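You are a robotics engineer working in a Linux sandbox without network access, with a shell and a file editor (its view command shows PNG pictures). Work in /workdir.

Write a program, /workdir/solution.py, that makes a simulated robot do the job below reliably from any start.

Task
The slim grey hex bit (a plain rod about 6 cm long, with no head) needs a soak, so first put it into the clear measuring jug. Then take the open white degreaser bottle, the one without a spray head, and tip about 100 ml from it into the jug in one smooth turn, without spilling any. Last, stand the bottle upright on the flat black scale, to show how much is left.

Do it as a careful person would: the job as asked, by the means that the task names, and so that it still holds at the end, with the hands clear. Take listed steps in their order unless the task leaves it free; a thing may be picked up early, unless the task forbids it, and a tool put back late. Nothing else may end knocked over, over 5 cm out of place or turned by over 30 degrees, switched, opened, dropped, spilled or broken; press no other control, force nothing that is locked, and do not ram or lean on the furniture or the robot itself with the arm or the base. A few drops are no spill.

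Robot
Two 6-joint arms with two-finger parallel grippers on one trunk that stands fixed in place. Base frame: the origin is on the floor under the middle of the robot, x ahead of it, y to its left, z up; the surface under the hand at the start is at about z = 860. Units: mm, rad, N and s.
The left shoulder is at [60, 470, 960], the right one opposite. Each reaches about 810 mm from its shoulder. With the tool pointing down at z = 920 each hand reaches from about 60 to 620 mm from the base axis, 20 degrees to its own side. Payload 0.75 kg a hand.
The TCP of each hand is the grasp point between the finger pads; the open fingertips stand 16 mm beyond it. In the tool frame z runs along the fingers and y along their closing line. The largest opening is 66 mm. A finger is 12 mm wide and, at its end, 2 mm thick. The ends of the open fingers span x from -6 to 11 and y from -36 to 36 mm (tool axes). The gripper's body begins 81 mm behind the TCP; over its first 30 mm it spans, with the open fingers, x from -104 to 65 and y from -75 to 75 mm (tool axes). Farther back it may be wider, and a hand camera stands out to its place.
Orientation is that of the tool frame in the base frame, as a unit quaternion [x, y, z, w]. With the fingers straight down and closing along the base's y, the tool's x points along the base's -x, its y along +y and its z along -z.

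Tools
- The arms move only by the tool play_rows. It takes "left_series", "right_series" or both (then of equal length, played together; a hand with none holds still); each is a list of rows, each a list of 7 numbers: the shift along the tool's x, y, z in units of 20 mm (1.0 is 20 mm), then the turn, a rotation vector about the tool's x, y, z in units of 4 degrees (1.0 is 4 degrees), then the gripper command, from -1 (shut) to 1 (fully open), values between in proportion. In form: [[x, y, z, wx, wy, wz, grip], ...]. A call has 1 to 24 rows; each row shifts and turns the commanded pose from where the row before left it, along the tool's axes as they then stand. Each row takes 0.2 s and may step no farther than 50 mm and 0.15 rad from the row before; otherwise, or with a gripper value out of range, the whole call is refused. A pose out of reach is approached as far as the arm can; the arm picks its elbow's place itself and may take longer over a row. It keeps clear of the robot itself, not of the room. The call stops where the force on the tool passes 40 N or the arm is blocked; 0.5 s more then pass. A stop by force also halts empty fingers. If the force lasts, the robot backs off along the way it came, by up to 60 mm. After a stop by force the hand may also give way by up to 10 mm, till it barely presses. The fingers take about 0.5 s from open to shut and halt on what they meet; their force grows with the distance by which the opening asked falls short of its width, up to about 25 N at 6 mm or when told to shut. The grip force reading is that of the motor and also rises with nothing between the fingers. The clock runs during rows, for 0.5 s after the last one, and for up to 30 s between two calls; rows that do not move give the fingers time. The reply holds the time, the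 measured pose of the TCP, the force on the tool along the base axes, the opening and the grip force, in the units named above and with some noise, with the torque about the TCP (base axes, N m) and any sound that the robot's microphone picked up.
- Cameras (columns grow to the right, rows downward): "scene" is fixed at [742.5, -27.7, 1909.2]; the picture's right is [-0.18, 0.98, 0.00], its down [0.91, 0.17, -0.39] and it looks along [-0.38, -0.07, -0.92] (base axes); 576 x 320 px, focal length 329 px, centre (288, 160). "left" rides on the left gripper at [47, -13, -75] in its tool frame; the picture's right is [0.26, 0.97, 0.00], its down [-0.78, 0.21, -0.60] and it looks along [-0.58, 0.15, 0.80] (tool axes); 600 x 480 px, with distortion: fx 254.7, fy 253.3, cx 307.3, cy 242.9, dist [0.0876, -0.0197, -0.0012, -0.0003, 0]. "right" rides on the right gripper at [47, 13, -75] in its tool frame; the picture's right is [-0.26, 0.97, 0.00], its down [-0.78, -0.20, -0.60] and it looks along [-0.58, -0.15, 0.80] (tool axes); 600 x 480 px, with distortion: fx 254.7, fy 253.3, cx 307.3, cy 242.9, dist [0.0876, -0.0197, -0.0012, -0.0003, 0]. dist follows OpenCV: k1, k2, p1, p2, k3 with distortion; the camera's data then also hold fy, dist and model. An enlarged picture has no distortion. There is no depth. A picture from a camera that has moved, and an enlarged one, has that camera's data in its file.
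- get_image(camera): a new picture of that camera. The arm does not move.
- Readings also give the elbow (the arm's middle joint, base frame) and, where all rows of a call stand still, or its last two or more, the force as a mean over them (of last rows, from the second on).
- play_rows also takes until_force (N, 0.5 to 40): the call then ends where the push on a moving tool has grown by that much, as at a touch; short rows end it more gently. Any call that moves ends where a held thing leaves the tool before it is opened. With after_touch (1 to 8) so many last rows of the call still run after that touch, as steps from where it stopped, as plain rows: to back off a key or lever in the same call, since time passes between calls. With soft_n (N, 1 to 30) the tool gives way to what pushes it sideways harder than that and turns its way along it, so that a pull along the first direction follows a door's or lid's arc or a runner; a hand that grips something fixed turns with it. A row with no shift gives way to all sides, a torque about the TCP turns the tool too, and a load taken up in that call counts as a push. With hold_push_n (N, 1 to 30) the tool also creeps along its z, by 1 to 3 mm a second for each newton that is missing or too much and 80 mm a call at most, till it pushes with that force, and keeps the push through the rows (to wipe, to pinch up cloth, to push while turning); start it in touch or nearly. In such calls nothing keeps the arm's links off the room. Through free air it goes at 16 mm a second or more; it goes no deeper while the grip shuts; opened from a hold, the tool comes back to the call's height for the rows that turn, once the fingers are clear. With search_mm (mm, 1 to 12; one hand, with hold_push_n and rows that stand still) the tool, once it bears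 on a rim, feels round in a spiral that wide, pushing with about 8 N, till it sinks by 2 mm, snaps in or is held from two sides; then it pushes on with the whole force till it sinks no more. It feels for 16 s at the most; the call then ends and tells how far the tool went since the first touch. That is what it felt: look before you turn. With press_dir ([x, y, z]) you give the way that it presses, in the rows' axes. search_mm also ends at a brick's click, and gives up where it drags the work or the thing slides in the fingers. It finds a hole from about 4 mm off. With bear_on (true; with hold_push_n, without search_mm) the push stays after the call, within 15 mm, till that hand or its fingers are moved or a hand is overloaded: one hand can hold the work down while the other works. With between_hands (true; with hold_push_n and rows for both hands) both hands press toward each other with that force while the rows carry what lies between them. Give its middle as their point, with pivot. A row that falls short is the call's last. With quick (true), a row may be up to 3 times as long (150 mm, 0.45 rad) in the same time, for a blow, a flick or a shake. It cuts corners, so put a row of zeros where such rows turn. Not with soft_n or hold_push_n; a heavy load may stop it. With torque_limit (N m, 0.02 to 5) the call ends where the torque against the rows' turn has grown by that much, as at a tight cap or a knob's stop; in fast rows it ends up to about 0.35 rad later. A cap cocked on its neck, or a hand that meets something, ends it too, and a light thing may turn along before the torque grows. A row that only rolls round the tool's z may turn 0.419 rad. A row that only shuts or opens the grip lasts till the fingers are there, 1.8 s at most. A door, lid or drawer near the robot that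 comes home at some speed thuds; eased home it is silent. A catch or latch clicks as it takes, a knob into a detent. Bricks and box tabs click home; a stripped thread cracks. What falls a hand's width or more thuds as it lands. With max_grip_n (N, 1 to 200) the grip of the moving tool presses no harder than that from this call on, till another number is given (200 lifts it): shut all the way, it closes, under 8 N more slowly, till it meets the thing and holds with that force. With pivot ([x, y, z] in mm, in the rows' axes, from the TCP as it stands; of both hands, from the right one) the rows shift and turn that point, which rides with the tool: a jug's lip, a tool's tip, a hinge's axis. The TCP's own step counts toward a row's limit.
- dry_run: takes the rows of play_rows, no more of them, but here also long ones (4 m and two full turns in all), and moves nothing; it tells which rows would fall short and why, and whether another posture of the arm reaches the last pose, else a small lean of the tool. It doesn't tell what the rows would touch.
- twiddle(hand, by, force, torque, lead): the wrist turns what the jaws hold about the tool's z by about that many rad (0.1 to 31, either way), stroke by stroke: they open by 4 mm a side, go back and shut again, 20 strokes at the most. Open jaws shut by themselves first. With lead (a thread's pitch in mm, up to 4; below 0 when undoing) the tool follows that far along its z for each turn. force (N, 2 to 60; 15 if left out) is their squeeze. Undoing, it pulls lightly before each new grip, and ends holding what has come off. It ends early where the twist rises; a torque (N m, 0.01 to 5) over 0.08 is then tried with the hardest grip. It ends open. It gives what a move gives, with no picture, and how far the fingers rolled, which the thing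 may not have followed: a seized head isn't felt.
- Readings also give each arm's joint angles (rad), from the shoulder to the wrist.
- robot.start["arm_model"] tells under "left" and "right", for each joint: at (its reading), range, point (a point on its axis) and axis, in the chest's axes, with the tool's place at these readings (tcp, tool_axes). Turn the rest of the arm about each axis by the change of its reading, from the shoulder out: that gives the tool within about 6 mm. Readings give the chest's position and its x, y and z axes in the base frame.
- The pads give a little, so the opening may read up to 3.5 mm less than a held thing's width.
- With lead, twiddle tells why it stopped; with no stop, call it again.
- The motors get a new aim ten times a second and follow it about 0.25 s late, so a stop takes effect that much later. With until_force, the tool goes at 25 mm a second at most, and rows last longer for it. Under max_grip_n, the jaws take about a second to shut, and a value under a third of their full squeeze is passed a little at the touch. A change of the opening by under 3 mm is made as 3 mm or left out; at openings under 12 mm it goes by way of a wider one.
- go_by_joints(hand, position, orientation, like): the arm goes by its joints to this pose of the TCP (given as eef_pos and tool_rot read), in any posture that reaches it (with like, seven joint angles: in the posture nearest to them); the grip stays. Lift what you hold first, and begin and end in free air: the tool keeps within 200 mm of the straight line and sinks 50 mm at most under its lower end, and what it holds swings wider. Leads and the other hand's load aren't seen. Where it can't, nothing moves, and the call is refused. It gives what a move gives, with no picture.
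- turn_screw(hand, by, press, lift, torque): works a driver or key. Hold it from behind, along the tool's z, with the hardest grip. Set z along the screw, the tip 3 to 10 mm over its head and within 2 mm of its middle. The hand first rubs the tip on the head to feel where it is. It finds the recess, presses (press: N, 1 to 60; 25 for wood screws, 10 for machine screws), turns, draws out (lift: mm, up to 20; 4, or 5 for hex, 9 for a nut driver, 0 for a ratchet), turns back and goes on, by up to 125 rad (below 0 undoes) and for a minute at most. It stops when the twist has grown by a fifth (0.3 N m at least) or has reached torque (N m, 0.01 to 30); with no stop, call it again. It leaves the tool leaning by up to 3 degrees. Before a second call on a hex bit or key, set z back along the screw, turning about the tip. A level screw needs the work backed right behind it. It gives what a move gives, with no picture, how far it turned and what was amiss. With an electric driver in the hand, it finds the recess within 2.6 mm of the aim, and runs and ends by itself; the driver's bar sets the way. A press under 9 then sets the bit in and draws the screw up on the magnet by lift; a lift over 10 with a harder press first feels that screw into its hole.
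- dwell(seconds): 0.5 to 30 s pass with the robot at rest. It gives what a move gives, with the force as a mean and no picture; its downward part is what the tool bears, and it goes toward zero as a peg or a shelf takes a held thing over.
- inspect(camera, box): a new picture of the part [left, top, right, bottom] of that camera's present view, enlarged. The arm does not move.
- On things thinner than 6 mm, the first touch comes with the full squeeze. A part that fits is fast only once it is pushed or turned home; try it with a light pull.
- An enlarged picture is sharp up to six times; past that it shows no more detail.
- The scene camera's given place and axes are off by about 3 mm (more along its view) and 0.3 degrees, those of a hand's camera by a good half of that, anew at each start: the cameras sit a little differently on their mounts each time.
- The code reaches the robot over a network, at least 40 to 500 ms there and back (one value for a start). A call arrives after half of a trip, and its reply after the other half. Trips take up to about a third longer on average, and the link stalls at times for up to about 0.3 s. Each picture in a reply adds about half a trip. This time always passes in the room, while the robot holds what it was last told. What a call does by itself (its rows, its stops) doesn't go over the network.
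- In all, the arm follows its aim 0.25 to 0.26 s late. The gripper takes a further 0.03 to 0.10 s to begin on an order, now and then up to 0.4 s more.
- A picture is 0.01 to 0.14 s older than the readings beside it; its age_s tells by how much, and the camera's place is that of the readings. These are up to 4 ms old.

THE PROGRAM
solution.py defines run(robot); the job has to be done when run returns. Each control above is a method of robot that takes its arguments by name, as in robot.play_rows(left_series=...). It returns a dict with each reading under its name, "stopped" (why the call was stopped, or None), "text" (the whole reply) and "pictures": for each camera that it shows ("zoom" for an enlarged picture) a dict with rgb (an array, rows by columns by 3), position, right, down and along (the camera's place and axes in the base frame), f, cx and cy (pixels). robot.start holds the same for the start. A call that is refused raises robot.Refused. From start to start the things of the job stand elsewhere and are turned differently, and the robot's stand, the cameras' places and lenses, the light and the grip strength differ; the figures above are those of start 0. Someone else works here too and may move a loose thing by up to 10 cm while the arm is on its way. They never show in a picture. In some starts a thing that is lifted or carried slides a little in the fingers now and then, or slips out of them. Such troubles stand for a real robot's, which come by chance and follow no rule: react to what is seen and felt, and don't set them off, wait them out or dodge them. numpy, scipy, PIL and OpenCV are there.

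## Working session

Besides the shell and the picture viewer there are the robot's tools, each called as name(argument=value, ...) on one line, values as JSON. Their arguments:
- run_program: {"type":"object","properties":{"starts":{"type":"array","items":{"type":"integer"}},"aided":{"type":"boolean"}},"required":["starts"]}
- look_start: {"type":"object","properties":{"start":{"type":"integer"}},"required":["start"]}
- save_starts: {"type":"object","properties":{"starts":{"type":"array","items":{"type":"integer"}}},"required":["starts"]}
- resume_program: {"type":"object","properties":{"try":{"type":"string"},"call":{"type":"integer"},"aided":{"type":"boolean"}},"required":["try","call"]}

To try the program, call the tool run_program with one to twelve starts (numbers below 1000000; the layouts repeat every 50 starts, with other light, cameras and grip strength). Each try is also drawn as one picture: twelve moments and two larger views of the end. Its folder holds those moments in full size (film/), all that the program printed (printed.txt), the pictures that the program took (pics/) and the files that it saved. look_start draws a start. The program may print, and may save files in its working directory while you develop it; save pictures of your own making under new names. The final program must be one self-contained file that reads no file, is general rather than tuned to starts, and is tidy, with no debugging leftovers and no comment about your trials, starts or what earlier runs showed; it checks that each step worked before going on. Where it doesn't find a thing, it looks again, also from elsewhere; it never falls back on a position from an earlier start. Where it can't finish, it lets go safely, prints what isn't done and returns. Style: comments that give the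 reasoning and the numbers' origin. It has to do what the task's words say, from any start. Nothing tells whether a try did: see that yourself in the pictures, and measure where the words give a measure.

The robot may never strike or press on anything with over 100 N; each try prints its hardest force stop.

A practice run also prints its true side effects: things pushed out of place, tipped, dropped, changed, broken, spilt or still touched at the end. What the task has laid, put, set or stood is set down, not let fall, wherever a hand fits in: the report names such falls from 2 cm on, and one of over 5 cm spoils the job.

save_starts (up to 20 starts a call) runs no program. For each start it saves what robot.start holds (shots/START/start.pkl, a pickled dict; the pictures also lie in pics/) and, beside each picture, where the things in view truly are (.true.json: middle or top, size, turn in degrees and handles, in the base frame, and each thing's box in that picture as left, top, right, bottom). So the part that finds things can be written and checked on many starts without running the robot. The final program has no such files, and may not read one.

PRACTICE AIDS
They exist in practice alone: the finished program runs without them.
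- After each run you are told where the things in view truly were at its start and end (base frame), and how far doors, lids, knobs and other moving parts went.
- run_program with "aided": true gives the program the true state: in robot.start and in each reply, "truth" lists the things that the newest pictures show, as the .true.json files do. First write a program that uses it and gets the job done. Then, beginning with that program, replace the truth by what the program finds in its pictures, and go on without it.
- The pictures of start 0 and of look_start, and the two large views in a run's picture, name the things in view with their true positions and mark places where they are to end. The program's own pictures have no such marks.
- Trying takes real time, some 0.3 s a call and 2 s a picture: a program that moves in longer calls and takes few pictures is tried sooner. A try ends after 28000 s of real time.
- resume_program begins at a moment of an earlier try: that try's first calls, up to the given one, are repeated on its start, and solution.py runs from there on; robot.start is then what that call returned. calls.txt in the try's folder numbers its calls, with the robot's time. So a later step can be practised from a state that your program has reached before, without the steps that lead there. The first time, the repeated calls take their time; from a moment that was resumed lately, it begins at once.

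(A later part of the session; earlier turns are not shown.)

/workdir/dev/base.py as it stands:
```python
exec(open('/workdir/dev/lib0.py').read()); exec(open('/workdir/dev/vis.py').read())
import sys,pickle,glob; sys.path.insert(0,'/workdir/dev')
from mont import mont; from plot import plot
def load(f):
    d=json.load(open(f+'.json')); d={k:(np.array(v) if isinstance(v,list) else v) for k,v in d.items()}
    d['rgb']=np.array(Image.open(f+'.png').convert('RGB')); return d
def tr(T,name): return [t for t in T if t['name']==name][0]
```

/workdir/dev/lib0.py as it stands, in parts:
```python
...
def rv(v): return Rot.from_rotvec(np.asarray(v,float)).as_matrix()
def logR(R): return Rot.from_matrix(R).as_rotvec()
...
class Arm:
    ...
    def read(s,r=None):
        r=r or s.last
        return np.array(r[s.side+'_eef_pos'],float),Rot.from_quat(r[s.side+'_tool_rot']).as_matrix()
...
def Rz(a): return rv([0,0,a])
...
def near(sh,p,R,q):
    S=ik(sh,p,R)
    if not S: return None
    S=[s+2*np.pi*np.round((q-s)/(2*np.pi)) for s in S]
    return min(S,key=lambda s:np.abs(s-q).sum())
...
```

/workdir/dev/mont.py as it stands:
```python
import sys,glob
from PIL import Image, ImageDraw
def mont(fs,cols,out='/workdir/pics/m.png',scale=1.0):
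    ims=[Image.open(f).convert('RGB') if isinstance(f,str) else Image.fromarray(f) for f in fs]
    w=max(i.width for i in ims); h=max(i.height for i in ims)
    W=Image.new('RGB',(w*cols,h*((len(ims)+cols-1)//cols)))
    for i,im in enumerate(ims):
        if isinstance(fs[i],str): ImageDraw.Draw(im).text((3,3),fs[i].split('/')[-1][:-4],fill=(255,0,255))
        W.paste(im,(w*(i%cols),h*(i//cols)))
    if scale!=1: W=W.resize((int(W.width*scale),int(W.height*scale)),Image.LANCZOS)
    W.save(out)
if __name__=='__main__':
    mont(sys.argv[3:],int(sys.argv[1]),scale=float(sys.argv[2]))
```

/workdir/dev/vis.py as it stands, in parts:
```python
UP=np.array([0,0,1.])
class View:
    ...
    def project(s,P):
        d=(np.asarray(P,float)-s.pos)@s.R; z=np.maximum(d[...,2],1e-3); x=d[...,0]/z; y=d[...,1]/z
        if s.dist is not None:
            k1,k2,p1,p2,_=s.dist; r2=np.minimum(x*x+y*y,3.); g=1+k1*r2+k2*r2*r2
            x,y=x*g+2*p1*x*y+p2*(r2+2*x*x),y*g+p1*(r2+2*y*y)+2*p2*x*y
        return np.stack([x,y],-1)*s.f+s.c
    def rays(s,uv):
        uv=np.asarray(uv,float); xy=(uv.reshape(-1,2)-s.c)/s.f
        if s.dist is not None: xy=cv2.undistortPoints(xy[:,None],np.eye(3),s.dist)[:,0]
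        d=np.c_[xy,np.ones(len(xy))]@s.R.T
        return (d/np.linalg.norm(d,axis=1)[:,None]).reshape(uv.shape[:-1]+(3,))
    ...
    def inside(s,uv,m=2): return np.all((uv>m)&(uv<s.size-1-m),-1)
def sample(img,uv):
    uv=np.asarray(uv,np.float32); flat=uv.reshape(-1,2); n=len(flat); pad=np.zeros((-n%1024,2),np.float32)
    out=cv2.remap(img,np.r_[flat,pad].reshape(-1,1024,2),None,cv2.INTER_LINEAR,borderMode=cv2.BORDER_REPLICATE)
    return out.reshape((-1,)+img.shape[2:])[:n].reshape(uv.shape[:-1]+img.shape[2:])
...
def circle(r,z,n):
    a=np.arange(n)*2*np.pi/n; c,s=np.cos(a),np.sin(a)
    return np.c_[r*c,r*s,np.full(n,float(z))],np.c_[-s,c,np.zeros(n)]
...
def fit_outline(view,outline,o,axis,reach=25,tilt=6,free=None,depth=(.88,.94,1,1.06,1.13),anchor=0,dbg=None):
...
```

View /workdir/pics/m.png

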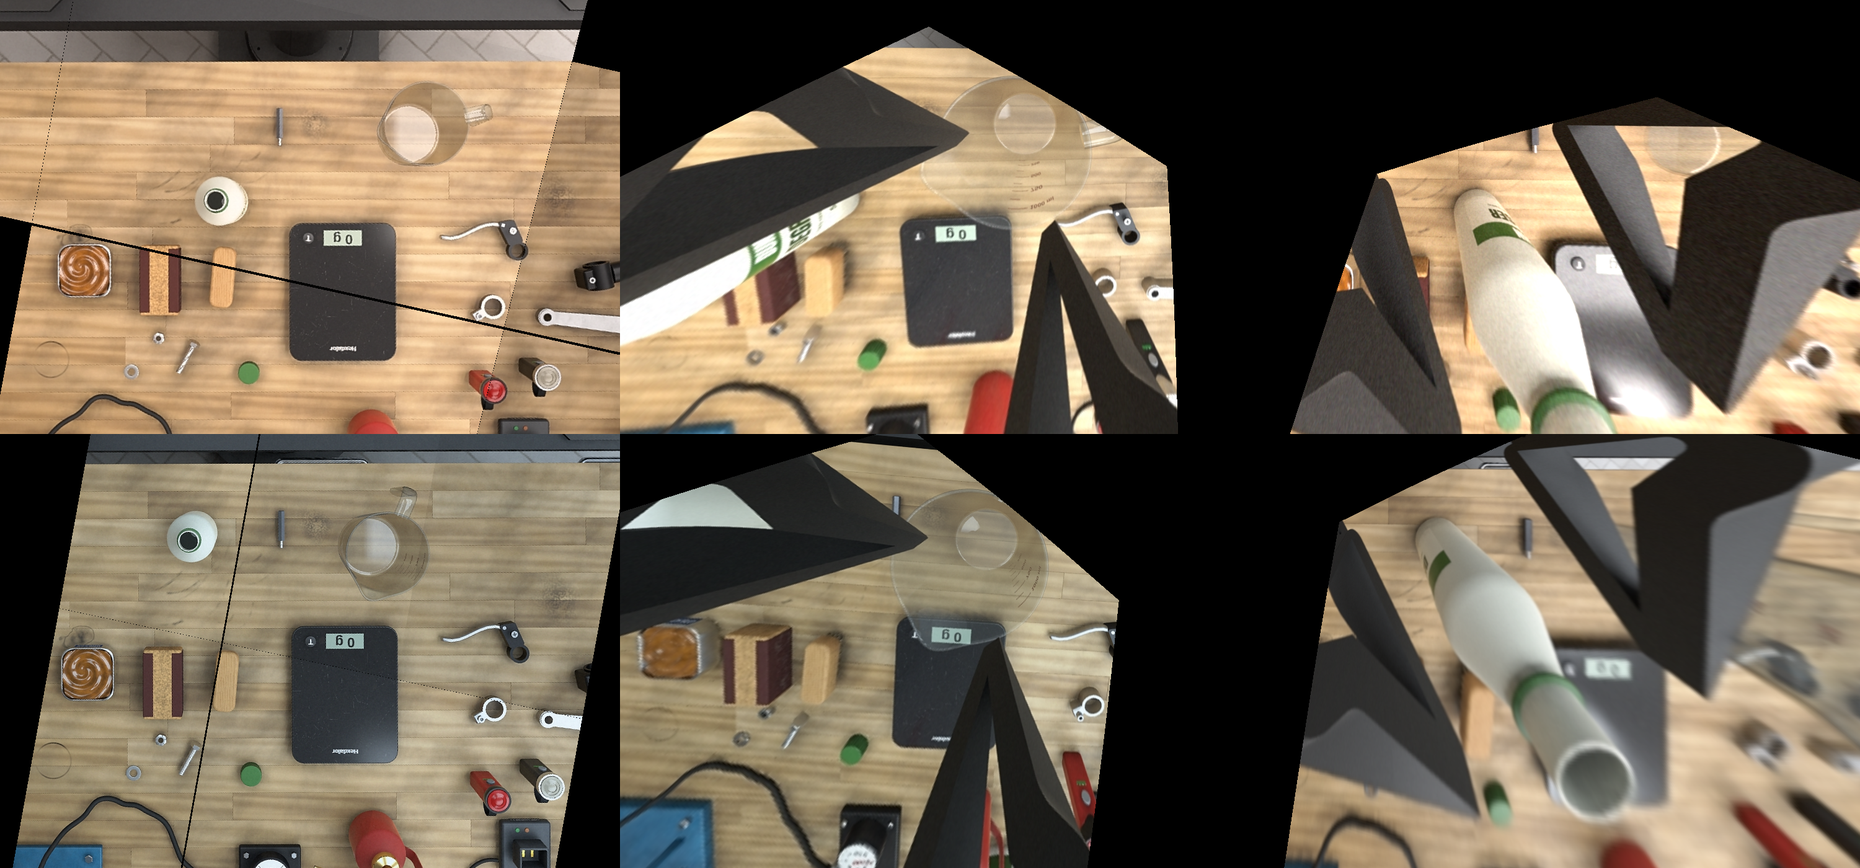

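```bash
cd /workdir; cat > dev/reg.py <<'EOF'
BENCH=860.
X0,Y0,NX,NY=150,-640,760,1280
def grid_points(step):
    gx,gy=np.meshgrid(X0+np.arange(0,NX,step),Y0+np.arange(0,NY,step),indexing='ij'); return np.dstack([gx,gy,np.full(gx.shape,BENCH)])
GRID={s:grid_points(s) for s in (1,2)}
def blur(a,s): return cv2.GaussianBlur(a.astype(np.float32),(0,0),s)
def logs(rgb,s):
    a=np.log(blur(rgb,s)+6); return a.mean(2),a[...,0]-a[...,2],a[...,1]-(a[...,0]+a[...,2])/2
def wood_mask(rgb,ok):
    lum,warm,green=logs(rgb,1.2); c=ok&(warm>.15)&(lum>3.2)
    if c.sum()<200: return c&False
    h,e=np.histogram(warm[c],np.arange(.15,1.3,.02)); w0=e[np.convolve(h,np.ones(7),'same').argmax()]+.01
    c&=np.abs(warm-w0)<.1; g0=np.median(green[c]); l0=np.median(lum[c])
    m=ok&(np.abs(warm-w0)<.16)&(np.abs(green-g0)<.06)&(np.abs(lum-l0)<.6)
    m=cv2.morphologyEx(m.astype(np.uint8),cv2.MORPH_CLOSE,np.ones((3,3),np.uint8))
    return cv2.erode(m,np.ones((7,7),np.uint8))>0
def grain(lum,m,fine,wide):
    m=m.astype(np.float32); t=blur(lum*m,fine)/(blur(m,fine)+1e-4)-blur(lum*m,wide)/(blur(m,wide)+1e-4)
    return np.clip(t,-.1,.1)*m
def lay_flat(view,img,step):
    G=GRID[step]; uv=view.project(G).astype(np.float32); ok=view.inside(uv,1)&((G-view.pos)@view.R[:,2]>20)
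    return cv2.remap(img,uv,None,cv2.INTER_LINEAR),ok
class Map:
    def __init__(s,views):
        s.rgb=np.zeros((NX,NY,3),np.uint8); s.ok=np.zeros((NX,NY),bool)
        for v in views:
            o,ok=lay_flat(v,v.rgb,1); s.rgb[ok]=o[ok]; s.ok|=ok
        s.wood=wood_mask(s.rgb,s.ok); lum=logs(s.rgb,.3)[0]
        s.coarse=np.ascontiguousarray(grain(lum,s.wood,2,14)[::2,::2]); s.fine=grain(lum,s.wood,1.3,8)
def shifted(view,x):
    v=copy.copy(view); v.pos=view.pos+x[:3]; v.R=rv(x[3:])@view.R; return v
import copy
def register(M,view,spread=1.,dbg=None):
    rng=np.random.default_rng(0); uv=np.dstack(np.meshgrid(np.arange(0,view.size[0],4),np.arange(0,view.size[1],4))); d=view.rays(uv)
    steep=cv2.resize((d[...,2]<-.3).astype(np.uint8),tuple(view.size))>0
    wood=wood_mask(view.rgb,steep); img=np.dstack([logs(view.rgb,.6)[0],wood.astype(np.float32)])
    sig=np.r_[8,8,8,.04,.04,.04]*spread; x=np.zeros(6); info=[]
    for n,(rad,sg) in enumerate(((int(28*spread),sig),(6,sig/spread/5))):
        v=shifted(view,x); o,ok=lay_flat(v,img,2); m=ok&(o[...,1]>.99); t=grain(o[...,0],m,1,7); h=12
        pad=cv2.copyMakeBorder(M.coarse,rad,rad,rad,rad,0); C=[];P=[];W=[]
        for i in range(h,t.shape[0]-h,h):
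            for j in range(h,t.shape[1]-h,h):
                mm=m[i-h:i+h,j-h:j+h]
                if mm.mean()<.4: continue
                a=t[i-h:i+h,j-h:j+h]; b=pad[i-h:i+h+2*rad,j-h:j+h+2*rad]
                c=cv2.matchTemplate(b,a,cv2.TM_CCORR)/np.sqrt((np.maximum(cv2.matchTemplate(b*b,mm.astype(np.float32),cv2.TM_CCORR),0)+.03)*((a*a).sum()+.01))
                C.append(c); P.append(GRID[2][i,j]); W.append(mm.mean())
        if len(C)<6: return None
        C=np.array(C);P=np.array(P);W=np.array(W); ray=P-v.pos; W*=np.clip(-ray[:,2]/np.linalg.norm(ray,axis=1)/.6,0,1)**2; C=np.maximum(C,0)**2
        def score(X):
            r=np.einsum('kab,nb->kna',Rot.from_rotvec(X[:,3:]).as_matrix(),ray); c=v.pos+X[:,None,:3]
            q=((c+r*((BENCH-c[...,2:])/r[...,2:])-P)[...,:2]/2+rad).astype(np.float32); ins=((q>=0)&(q<=2*rad)).all(-1)
            q[...,0]+=np.arange(len(P))*(2*rad+1)
            return (sample(C.reshape(-1,2*rad+1),q[...,::-1])*ins)@W-.05*((X/sg)**2).sum(1)*(n==0)
        X=rng.normal(size=(4000 if n==0 else 600,6))*sg; S=score(X)
        for it in range(25):
            k=np.argsort(-S)[:max(40,300-20*it) if n==0 else 40]; X,S=X[k],S[k]; a,b,c=rng.integers(len(X),size=(3,600))
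            Y=X[a]+(X[b]-X[c])*rng.uniform(.1,.8,(600,1))+rng.normal(size=(600,6))*sg*.01; X=np.r_[X,Y]; S=np.r_[S,score(Y)]
        b=X[S.argmax()]; x=np.r_[x[:3]+b[:3],logR(rv(b[3:])@rv(x[3:]))]; info.append((S.max()/W.sum(),W.sum()))
    if dbg is not None:
        o,ok=lay_flat(shifted(view,x),img,1); m=ok&(o[...,1]>.99); t=grain(o[...,0],m,1.3,8)
        dbg.append(np.clip(128+1500*np.dstack([t,M.fine,M.fine]),0,255).astype(np.uint8))
    return x,info
EOF
cat > dev/t.py <<'EOF'
exec(open('dev/base.py').read()); exec(open('dev/reg.py').read())
dbg=[]
for s in (50,52,4,57,8,19):
    D=pickle.load(open(f'runs/013_start{s}/data.pkl','rb')); M=Map([View(t) for t in D['tiles']]); B=np.array(tr(D['truth'],'degreaser bottle')['centre'])-[0,0,94]
    for h in D['hand']:
        v=View(h['pic']); t0=time.time(); r=register(M,v,dbg=dbg if s==50 else None)
        if r is None: print(s,h['tag'],None); continue
        x,info=r; sh=np.array([60,470 if h['side']=='left' else -470,960.]); p,R=h['read']; p2=v.pos+x[:3]+rv(x[3:])@(p-v.pos); q=near(sh,p,R,h['q']); q2=near(sh,p2,rv(x[3:])@R,q)
        txt=''
        if h['tag'][:3]=='bot':
            f=fit_outline(shifted(v,x),bottle_outline,B,UP,reach=10,anchor=170); txt='bottle err %s tilt %s q %.2f'%((f[0]+170*f[1]-B-170*UP).round(1),np.degrees(f[1][:2]).round(1),f[2])
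        print(s,h['tag'],'tcp',(p2-p).round(1),'rot',np.degrees(x[3:]).round(1),'dq',np.degrees(q2-q).round(1),'sc %.2f %.2f n %d'%(info[0][0],info[1][0],info[1][1]),'%.1fs'%(time.time()-t0),txt)
mont(dbg[:2]+dbg[-4:],2,scale=.7)
EOF
python3 dev/t.py
```

```text
50 jug1 tcp [ 1.6 -4.6 -0. ] rot [ 2.7 -4.3  0.5] dq [-2.7  0.2  0.   5.5 -1.1 -1.9] sc 0.46 0.58 n 328 2.2s 
50 jug2 tcp [ 1.  -4.3 -0.8] rot [ 2.9 -4.6 -0.3] dq [-2.7  0.   0.3  5.3 -1.3 -1.9] sc 0.45 0.56 n 240 1.7s 
50 bit1 tcp [-3.9 -7.   7.5] rot [ 0.6 -4.5 -0.1] dq [-2.1  1.  -1.5  5.1  0.1 -0.7] sc 0.35 0.61 n 191 1.3s 
50 bit2 tcp [-4.6 -9.1  9.2] rot [ 0.4 -4.9 -0.4] dq [-2.1  1.7 -2.6  5.1  0.4 -0.3] sc 0.24 0.57 n 176 1.4s 
50 scaleL tcp [-16.3 -14.1   2.9] rot [ 2.4 -2.7 -4. ] dq [-1.1 -1.5  3.2  8.5 -1.4 -5.1] sc 0.64 0.77 n 109 0.6s 
50 park tcp [-0.3  5.4  0.1] rot [ 4.7 -1.6  0.6] dq [-2.6 -1.   1.   4.9 -1.4 -1.7] sc 0.55 0.68 n 235 1.4s 
50 bot1 tcp [-3.4 -1.6 -6.7] rot [-2.6  1.5  0.4] dq [ 0.3 -0.8  0.6  2.5 -1.4 -3.8] sc 0.59 0.67 n 159 1.2s bottle err [-1.9 -0.   2.5] tilt [-0.1 -0.2] q 0.83
50 bot2 tcp [-3.5 -2.9 -8.7] rot [-2.8  1.4 -0.4] dq [ 0.5 -0.4  0.7  2.5 -1.  -3.5] sc 0.63 0.74 n 74 0.8s bottle err [-2.3  0.5  1.4] tilt [-0.4 -0.1] q 0.83
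50 bot3 tcp [-4.4  2.  -2.9] rot [-2.1  0.7  1.3] dq [ 0.1 -0.7  0.4  2.4 -1.4 -4. ] sc 0.65 0.69 n 198 1.3s bottle err [-0.4  2.   1.9] tilt [0.7 0. ] q 0.88
50 jugR tcp [-6.8  0.7 -2.8] rot [-1.5 -0.9  1.6] dq [ 0.2 -0.8  1.4 -0.7 -1.3 -0.9] sc 0.57 0.60 n 286 1.7s 
52 jug1 tcp [-3.3 -8.6 -2.5] rot [-4.1  2.8 -0.9] dq [ 1.3  0.1  0.6 -5.2 -1.3  1.2] sc 0.39 0.46 n 316 2.0s 
52 jug2 tcp [-3.4 -9.7 -0.4] rot [-4.4  2.8 -0.1] dq [ 1.2  0.2 -0.1 -5.2 -0.9  1.1] sc 0.42 0.48 n 257 1.9s 
52 bit1 tcp [ 2.2 -1.  -7.2] rot [-1.   4.5 -0.6] dq [ 1.9  0.3 -0.4 -5.4 -0.4  1.4] sc 0.20 0.33 n 236 1.7s 
52 bit2 tcp [ 2.1  0.4 -8.4] rot [-1.   4.6 -0.6] dq [ 1.8 -0.4  0.6 -5.1 -1.1  1. ] sc 0.28 0.46 n 154 1.3s 
52 scaleL tcp [  8.4  17.8 -14.6] rot [-3.2  2.5  2.3] dq [ 1.5 -0.2  2.2  0.2  0.6 -5. ] sc 0.48 0.54 n 120 0.7s 
52 park tcp [  5.2 -14.2  -5.2] rot [-4.9 -0.3 -1.6] dq [ 0.6  0.5  0.7 -5.  -1.5  0.8] sc 0.56 0.63 n 311 1.5s 
52 bot1 tcp [ 6.2 -7.  -0.1] rot [-1.  -0.8 -2.2] dq [-0.7 -0.1  0.2  0.6  1.4 -1.4] sc 0.59 0.64 n 198 1.5s bottle err [-2.2 -3.2  0.4] tilt [-0.2 -0.2] q 0.78
52 bot2 tcp [ 5.  -7.   3.6] rot [-0.6 -1.3 -1.8] dq [-0.5 -0.5  0.2  0.7  1.3 -1.8] sc 0.53 0.59 n 130 1.2s bottle err [-1.4 -2.8 -0.4] tilt [0. 0.] q 0.76
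52 bot3 tcp [ 6.4 -7.6 -1.8] rot [-1.2 -0.6 -2.1] dq [-0.7 -0.1  0.3  0.4  1.4 -1.4] sc 0.64 0.67 n 270 1.7s bottle err [-1.1 -2.3 -1.3] tilt [0.4 0.4] q 0.86
52 jugR tcp [  8.6 -10.6  -3.2] rot [-1.  -0.5 -1.9] dq [-0.7 -0.8  1.7 -1.1  1.2  0.2] sc 0.64 0.67 n 251 1.3s 
4 jug1 tcp [0.2 6.7 2.9] rot [ 0.3  0.8 -0.3] dq [ 0.9 -0.1 -0.6 -0.5  1.5  1. ] sc 0.51 0.52 n 344 2.1s 
4 jug2 tcp [0.8 7.  3.8] rot [ 0.2  0.8 -0.3] dq [ 0.9 -0.2 -0.4 -0.4  1.3  1.1] sc 0.48 0.50 n 270 1.8s 
4 bit1 tcp [-0.3  6.5 -1.9] rot [0.9 0.6 0.2] dq [ 0.4 -0.6  0.8 -0.3  0.7  0.5] sc 0.45 0.46 n 229 1.5s 
4 bit2 tcp [ 0.1  5.4 -0.5] rot [0.6 0.5 0.2] dq [ 0.4 -0.5  0.6 -0.4  0.4  0.5] sc 0.55 0.57 n 178 1.3s 
4 scaleL tcp [-1.7  9.4 -1.8] rot [ 0.2 -0.8  1. ] dq [ 0.4 -0.9  2.3  3.3  1.2 -3.3] sc 0.61 0.63 n 100 0.7s 
4 park tcp [0.6 1.5 4. ] rot [-0.5  0.7 -0.3] dq [ 0.7  0.8 -1.5 -0.5  1.4  0.9] sc 0.63 0.65 n 257 1.3s 
4 bot1 tcp [  7.  -15.2  -3.2] rot [-1.3  0.9 -2.1] dq [-1.8 -0.7  0.6  1.6 -0.5 -2.3] sc 0.51 0.54 n 175 1.1s bottle err [-0.4  1.5  2.8] tilt [-0.3 -0.8] q 0.66
4 bot2 tcp [  7.  -16.3  -0.2] rot [-1.8  0.4 -2.8] dq [-1.5 -0.7  0.3  2.2 -0.1 -3.2] sc 0.54 0.62 n 99 0.9s bottle err [-0.2  1.4  2. ] tilt [-0.3 -0.4] q 0.68
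4 bot3 tcp [  5.8 -11.   -3.9] rot [-1.3  0.9 -1.4] dq [-1.2 -0.2  0.3  2.1 -0.  -2.9] sc 0.56 0.58 n 191 1.1s bottle err [1.7 4.2 0.7] tilt [ 0.5 -0. ] q 0.69
4 jugR tcp [11.2 -9.6 -0.9] rot [-1.3  0.1 -1. ] dq [-1.4 -0.4  0.2  2.9 -0.3 -3.7] sc 0.59 0.61 n 250 1.4s 
57 scaleL tcp [-3.7 -0.8  5.5] rot [-1.3 -0.3 -0.1] dq [-0.3 -0.5  0.3  1.2  0.3 -2. ] sc 0.69 0.74 n 137 0.7s 
57 park tcp [-7.9 -9.1  6.8] rot [2.3 0.4 3. ] dq [-4.  -0.6 -0.8  2.3  2.  -6.3] sc 0.07 0.07 n 276 1.4s 
57 bot1 tcp [ 3.2 -8.4  7.2] rot [ 1.8 -0.4 -2. ] dq [-1.3 -0.5 -0.9  0.7  0.5  0.3] sc 0.56 0.64 n 182 1.1s bottle err [-6.  -2.   5.6] tilt [-0.3 -0.1] q 0.85
57 bot2 tcp [ 3.2 -6.7  9.6] rot [ 1.9 -1.2 -1.6] dq [-1.  -0.8 -0.8  0.4  0.5  0.5] sc 0.49 0.60 n 98 0.8s bottle err [-5.  -2.4  4.1] tilt [-0.  -0.1] q 0.84
57 bot3 tcp [ 4.5 -8.   7. ] rot [ 1.7  0.1 -2.2] dq [-0.9  0.5 -1.8  1.8  1.2 -0.5] sc 0.52 0.59 n 207 1.1s bottle err [-3.5 -1.1  6.1] tilt [0.7 0.1] q 0.87
57 jugR tcp [ 7.2 -5.5  6.8] rot [ 1.8  0.6 -2.1] dq [-0.5  0.2 -1.1  1.4  1.5  0.2] sc 0.39 0.43 n 268 1.4s 
8 jug1 tcp [-2.7 -1.6 -3.3] rot [ 1.3 -2.8  5.3] dq [-2.2 -0.7  1.9  4.2 -1.5 -6.4] sc 0.49 0.63 n 321 1.8s 
8 jug2 tcp [-2.5 -1.1 -1.4] rot [ 1.5 -3.7  4.7] dq [-2.  -0.8  1.6  3.9 -1.4 -6.2] sc 0.42 0.58 n 268 1.8s 
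8 bit1 tcp [-6.8 -4.9  2.4] rot [-2.4 -2.5  3.5] dq [-2.2  0.2  0.7  4.6 -0.6 -6.4] sc 0.30 0.51 n 190 1.4s 
8 bit2 tcp [-7.2 -4.2  4.9] rot [-3.1 -3.7  2.9] dq [-2.  -0.3  1.5  4.4 -1.  -6.4] sc 0.30 0.59 n 164 1.3s 
8 scaleL tcp [-19.1 -15.    0.2] rot [-2.  -1.3 -2.1] dq [-2.3 -0.6  2.1  5.1  1.6 -6.6] sc 0.68 0.75 n 129 0.7s 
8 park tcp [-3.6  5.2 -2.3] rot [ 3.3 -1.1  5.2] dq [-1.5 -1.3  1.7  3.5 -1.1 -5.7] sc 0.28 0.36 n 240 1.3s 
8 bot1 tcp [-6.1  5.2 -3.1] rot [-1.1  0.4  0.7] dq [ 1.8  1.  -0.4  1.1  0.8 -0.7] sc 0.58 0.59 n 188 1.5s bottle err [-3.4  3.9  0.6] tilt [-0.2 -0. ] q 0.75
8 bot2 tcp [-5.9  2.4 -2.6] rot [-1.   0.7  0.4] dq [ 1.9 -0.1 -0.2  2.1  0.1 -1.7] sc 0.60 0.63 n 117 1.1s bottle err [-3.4  3.1  0.5] tilt [-0.2 -0.1] q 0.74
8 bot3 tcp [-7.   4.8 -3.6] rot [-0.8  0.2  1. ] dq [ 1.6  0.   0.3  0.6  0.6 -0.7] sc 0.61 0.62 n 269 1.6s bottle err [-1.8  3.9 -1.9] tilt [-0.5 -1.2] q 0.67
8 jugR tcp [-8.   1.9 -3.8] rot [-0.6  0.2  1. ] dq [ 0.8 -0.4  0.9  0.2 -0.1 -0.3] sc 0.56 0.58 n 277 1.6s 
19 jug1 tcp [ 2.5 -3.   0.9] rot [-0.1 -1.6  2.3] dq [-0.6  0.4 -0.8  1.8 -0.5 -2.1] sc 0.51 0.57 n 308 1.8s 
19 jug2 tcp [ 2.5 -2.8  0.9] rot [-0.1 -1.9  1.9] dq [-0.5  0.1 -0.4  1.6 -0.7 -2. ] sc 0.53 0.60 n 275 1.8s 
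19 bit1 tcp [ 1.6 -4.7  4.8] rot [-1.1 -1.2  1.5] dq [-0.5  1.3 -2.4  1.6  0.6 -1.7] sc 0.49 0.58 n 199 1.3s 
19 bit2 tcp [ 0.6 -3.9  5.5] rot [-1.5 -1.3  1.2] dq [-0.4  0.9 -2.   1.4  0.2 -1.5] sc 0.52 0.61 n 189 1.6s 
19 scaleL tcp [-5.6 -7.6  2.7] rot [-1.1 -0.6 -1.5] dq [-0.5 -0.2  0.5  2.8 -0.6 -3.4] sc 0.66 0.70 n 107 0.6s 
19 park tcp [-0.2  2.5 -0.1] rot [ 2.  -1.   1.9] dq [-1.  -0.7  0.6  2.1 -0.9 -2.3] sc 0.63 0.69 n 256 1.3s 
19 bot1 tcp [ 6.8 -4.6 -3.3] rot [ 4.3  1.9 -0.4] dq [-1.8  0.1 -0.1 -0.1 -1.9  4.6] sc 0.54 0.63 n 155 1.0s bottle err [3.7 0.6 1.7] tilt [-0.3 -0.1] q 0.84
19 bot2 tcp [ 6.7 -4.7 -1.8] rot [ 4.1  1.8 -0.7] dq [-1.4  0.1 -0.5  0.1 -1.4  4.1] sc 0.49 0.56 n 92 0.7s bottle err [5.2 1.6 0.8] tilt [0.1 0.2] q 0.85
19 bot3 tcp [ 5.5 -2.5 -3.5] rot [ 4.4  1.6 -0.2] dq [-1.1  0.4 -0.2  0.4 -1.2  4.4] sc 0.56 0.71 n 184 1.1s bottle err [4.5 1.6 0.7] tilt [0.1 0. ] q 0.81
19 jugR tcp [ 6.2 -3.2 -1.3] rot [ 3.3  3.5 -0.2] dq [-1.3 -0.1  0.1 -0.1 -1.5  4.8] sc 0.62 0.67 n 299 1.6s 
```

View /workdir/pics/m.png

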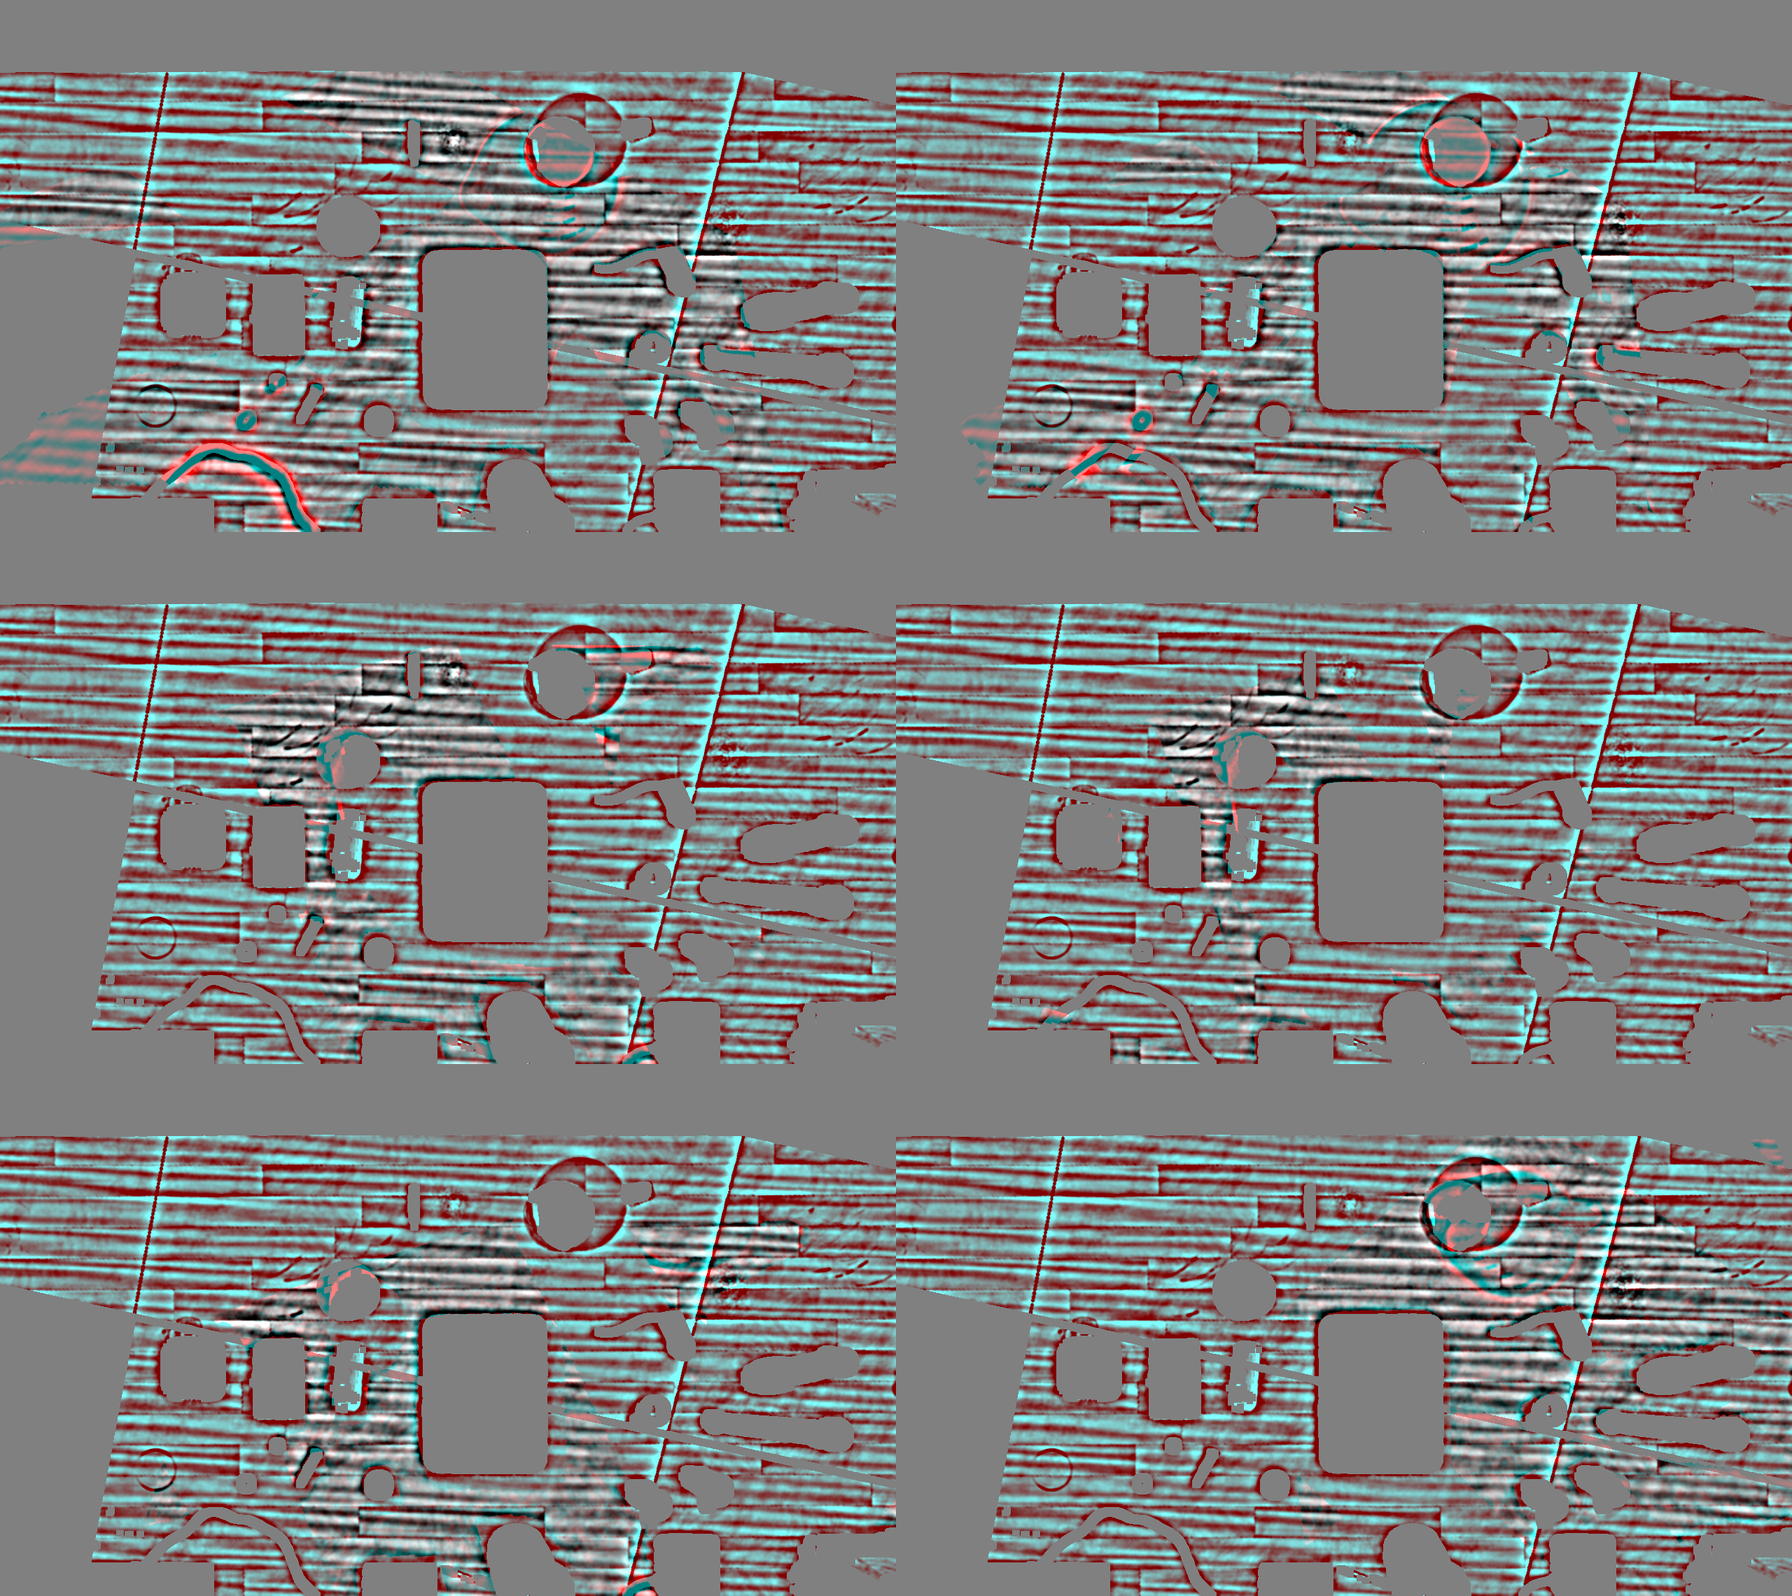

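```bash
cd /workdir; cat > dev/t.py <<'EOF'
exec(open('dev/base.py').read())
ims=[]
for side in ('left','right'):
  for s in range(6):
    d=pickle.load(open(f'shots/{s}/start.pkl','rb')); p=d['pictures'][side]; v=View(p)
    P=np.array(d[side+'_eef_pos']); R=Rot.from_quat(d[side+'_tool_rot']).as_matrix()
    im=cv2.resize(p['rgb'],None,fx=2,fy=2,interpolation=cv2.INTER_CUBIC); im=(255*(im/255.)**.7).astype(np.uint8)
    for y in (-33,33):
        for x,z in((-1,16),(8,16),(-6,0),(11,0)):
            u=(v.project(P+R@[x,y,z])+.5)*2; cv2.circle(im,tuple(u.astype(int)),2,(255,0,0),-1)
    ims.append(im[280:520,340:900])
    print(side,s,(R.T@(v.pos-P)).round(1),v.f,v.c,d[side+'_finger_gap'])
mont(ims,3)
EOF
python3 dev/t.py
```

```text
left 0 [ 47.2 -12.8 -75.7] [254.7 253.3] [306.8 242.4] 66.0
left 1 [ 46.7 -11.8 -75.3] [254.7 253.3] [306.8 242.4] 66.1
left 2 [ 48.  -12.7 -75.6] [254.7 253.3] [306.8 242.4] 66.0
left 3 [ 47.9 -12.6 -75.4] [254.7 253.3] [306.8 242.4] 66.0
left 4 [ 47.8 -12.9 -75.6] [254.7 253.3] [306.8 242.4] 66.0
left 5 [ 47.8 -13.4 -75.6] [254.7 253.3] [306.8 242.4] 65.9
right 0 [ 47.9  12.6 -75.5] [254.7 253.3] [306.8 242.4] 66.0
right 1 [ 46.9  12.1 -75.7] [254.7 253.3] [306.8 242.4] 66.1
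right 2 [ 47.3  13.  -75.4] [254.7 253.3] [306.8 242.4] 66.0
right 3 [ 47.3  13.4 -75.4] [254.7 253.3] [306.8 242.4] 66.0
right 4 [ 47.6  13.1 -75.2] [254.7 253.3] [306.8 242.4] 66.0
right 5 [ 47.8  13.1 -75.4] [254.7 253.3] [306.8 242.4] 65.9
```

View /workdir/pics/m.png

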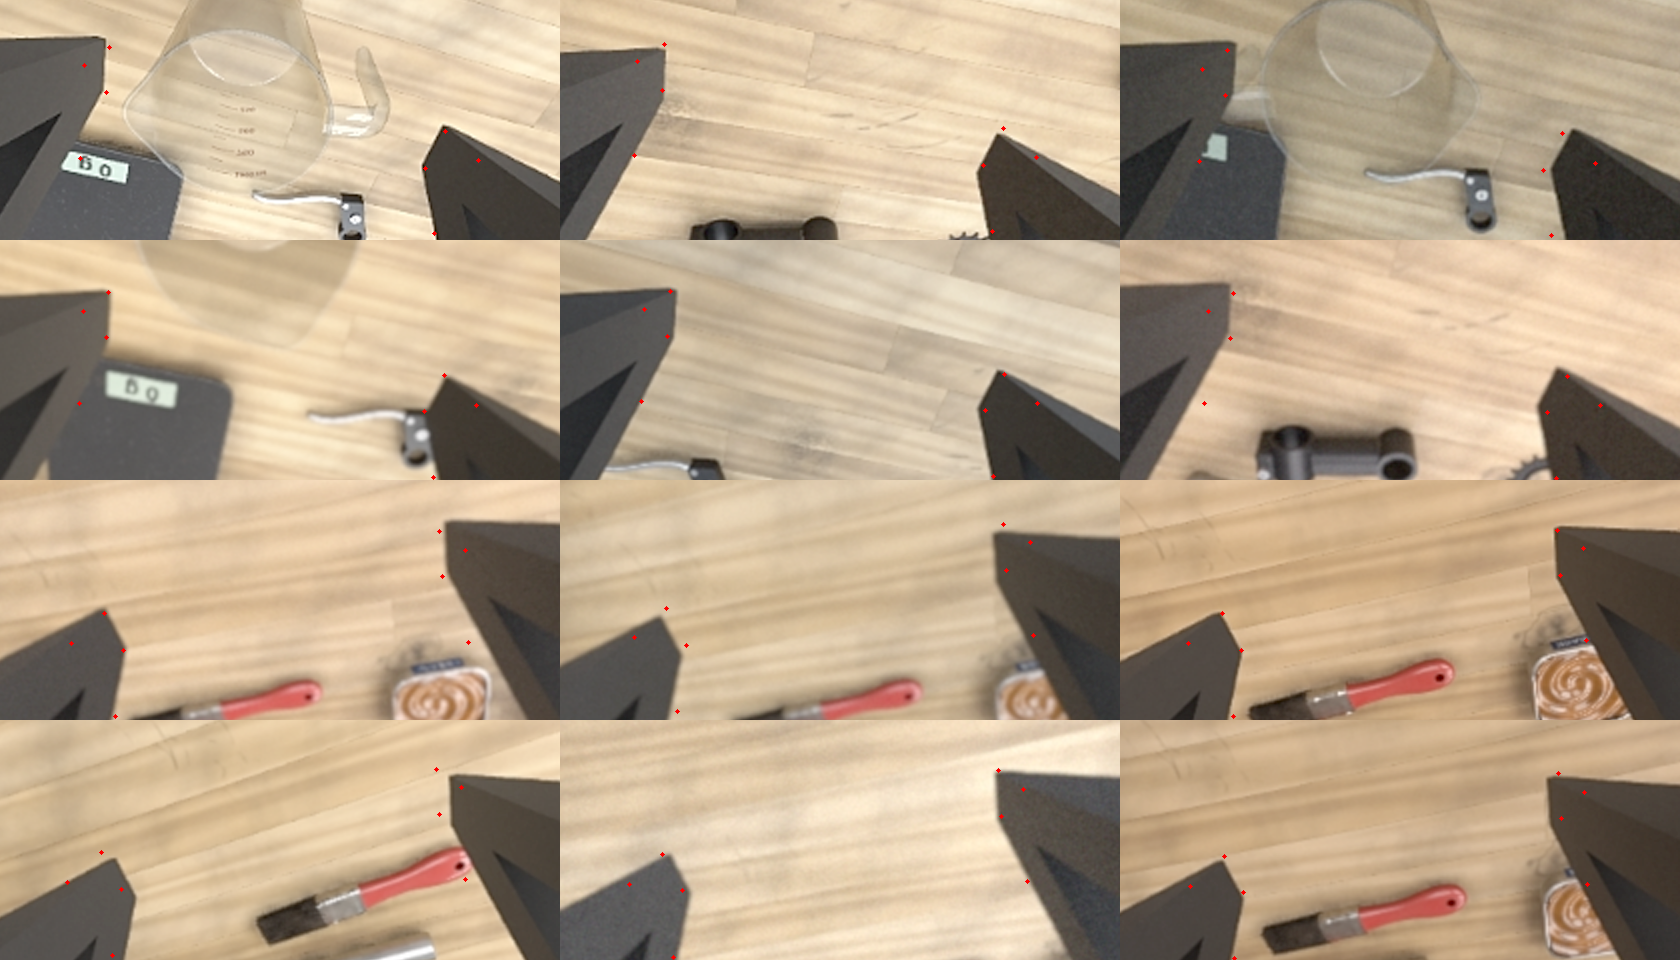

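```bash
cd /workdir; cat > dev/t.py <<'EOF'
exec(open('dev/base.py').read()); exec(open('dev/reg.py').read())
def plane(v,o,A,half,res):
    g=np.arange(-half,half,res); P=o+g[:,None,None]*A[:,1]+g[None,:,None]*A[:,0]
    im=sample(v.rgb,v.project(P)).astype(float); lo,hi=np.percentile(im,[3,99]); im=np.clip((im-lo)/(hi-lo)*255,0,255).astype(np.uint8).copy()
    return im
ims=[]
for s in (50,4,19):
    D=pickle.load(open(f'runs/013_start{s}/data.pkl','rb')); M=Map([View(t) for t in D['tiles']]); J=tr(D['truth'],'jug'); A=Rz(np.radians(J['yaw'])); o=np.array(J['top'])
    h=[h for h in D['hand'] if h['tag']=='jug2'][0]; v=View(h['pic']); v=shifted(v,register(M,v)[0])
    for vv,z,r in((View(D['zjug']),1005,60),(v,1005,60),(v,864,45)):
        im=plane(vv,np.r_[o[:2],z],A,110,.4)
        for a in np.arange(0,6.28,.2): cv2.circle(im,(int(275+r/.4*np.cos(a)),int(275+r/.4*np.sin(a))),1,(255,0,0),-1)
        ims.append(im)
mont(ims,3)
EOF
python3 dev/t.py
```

```text
(no output)
```

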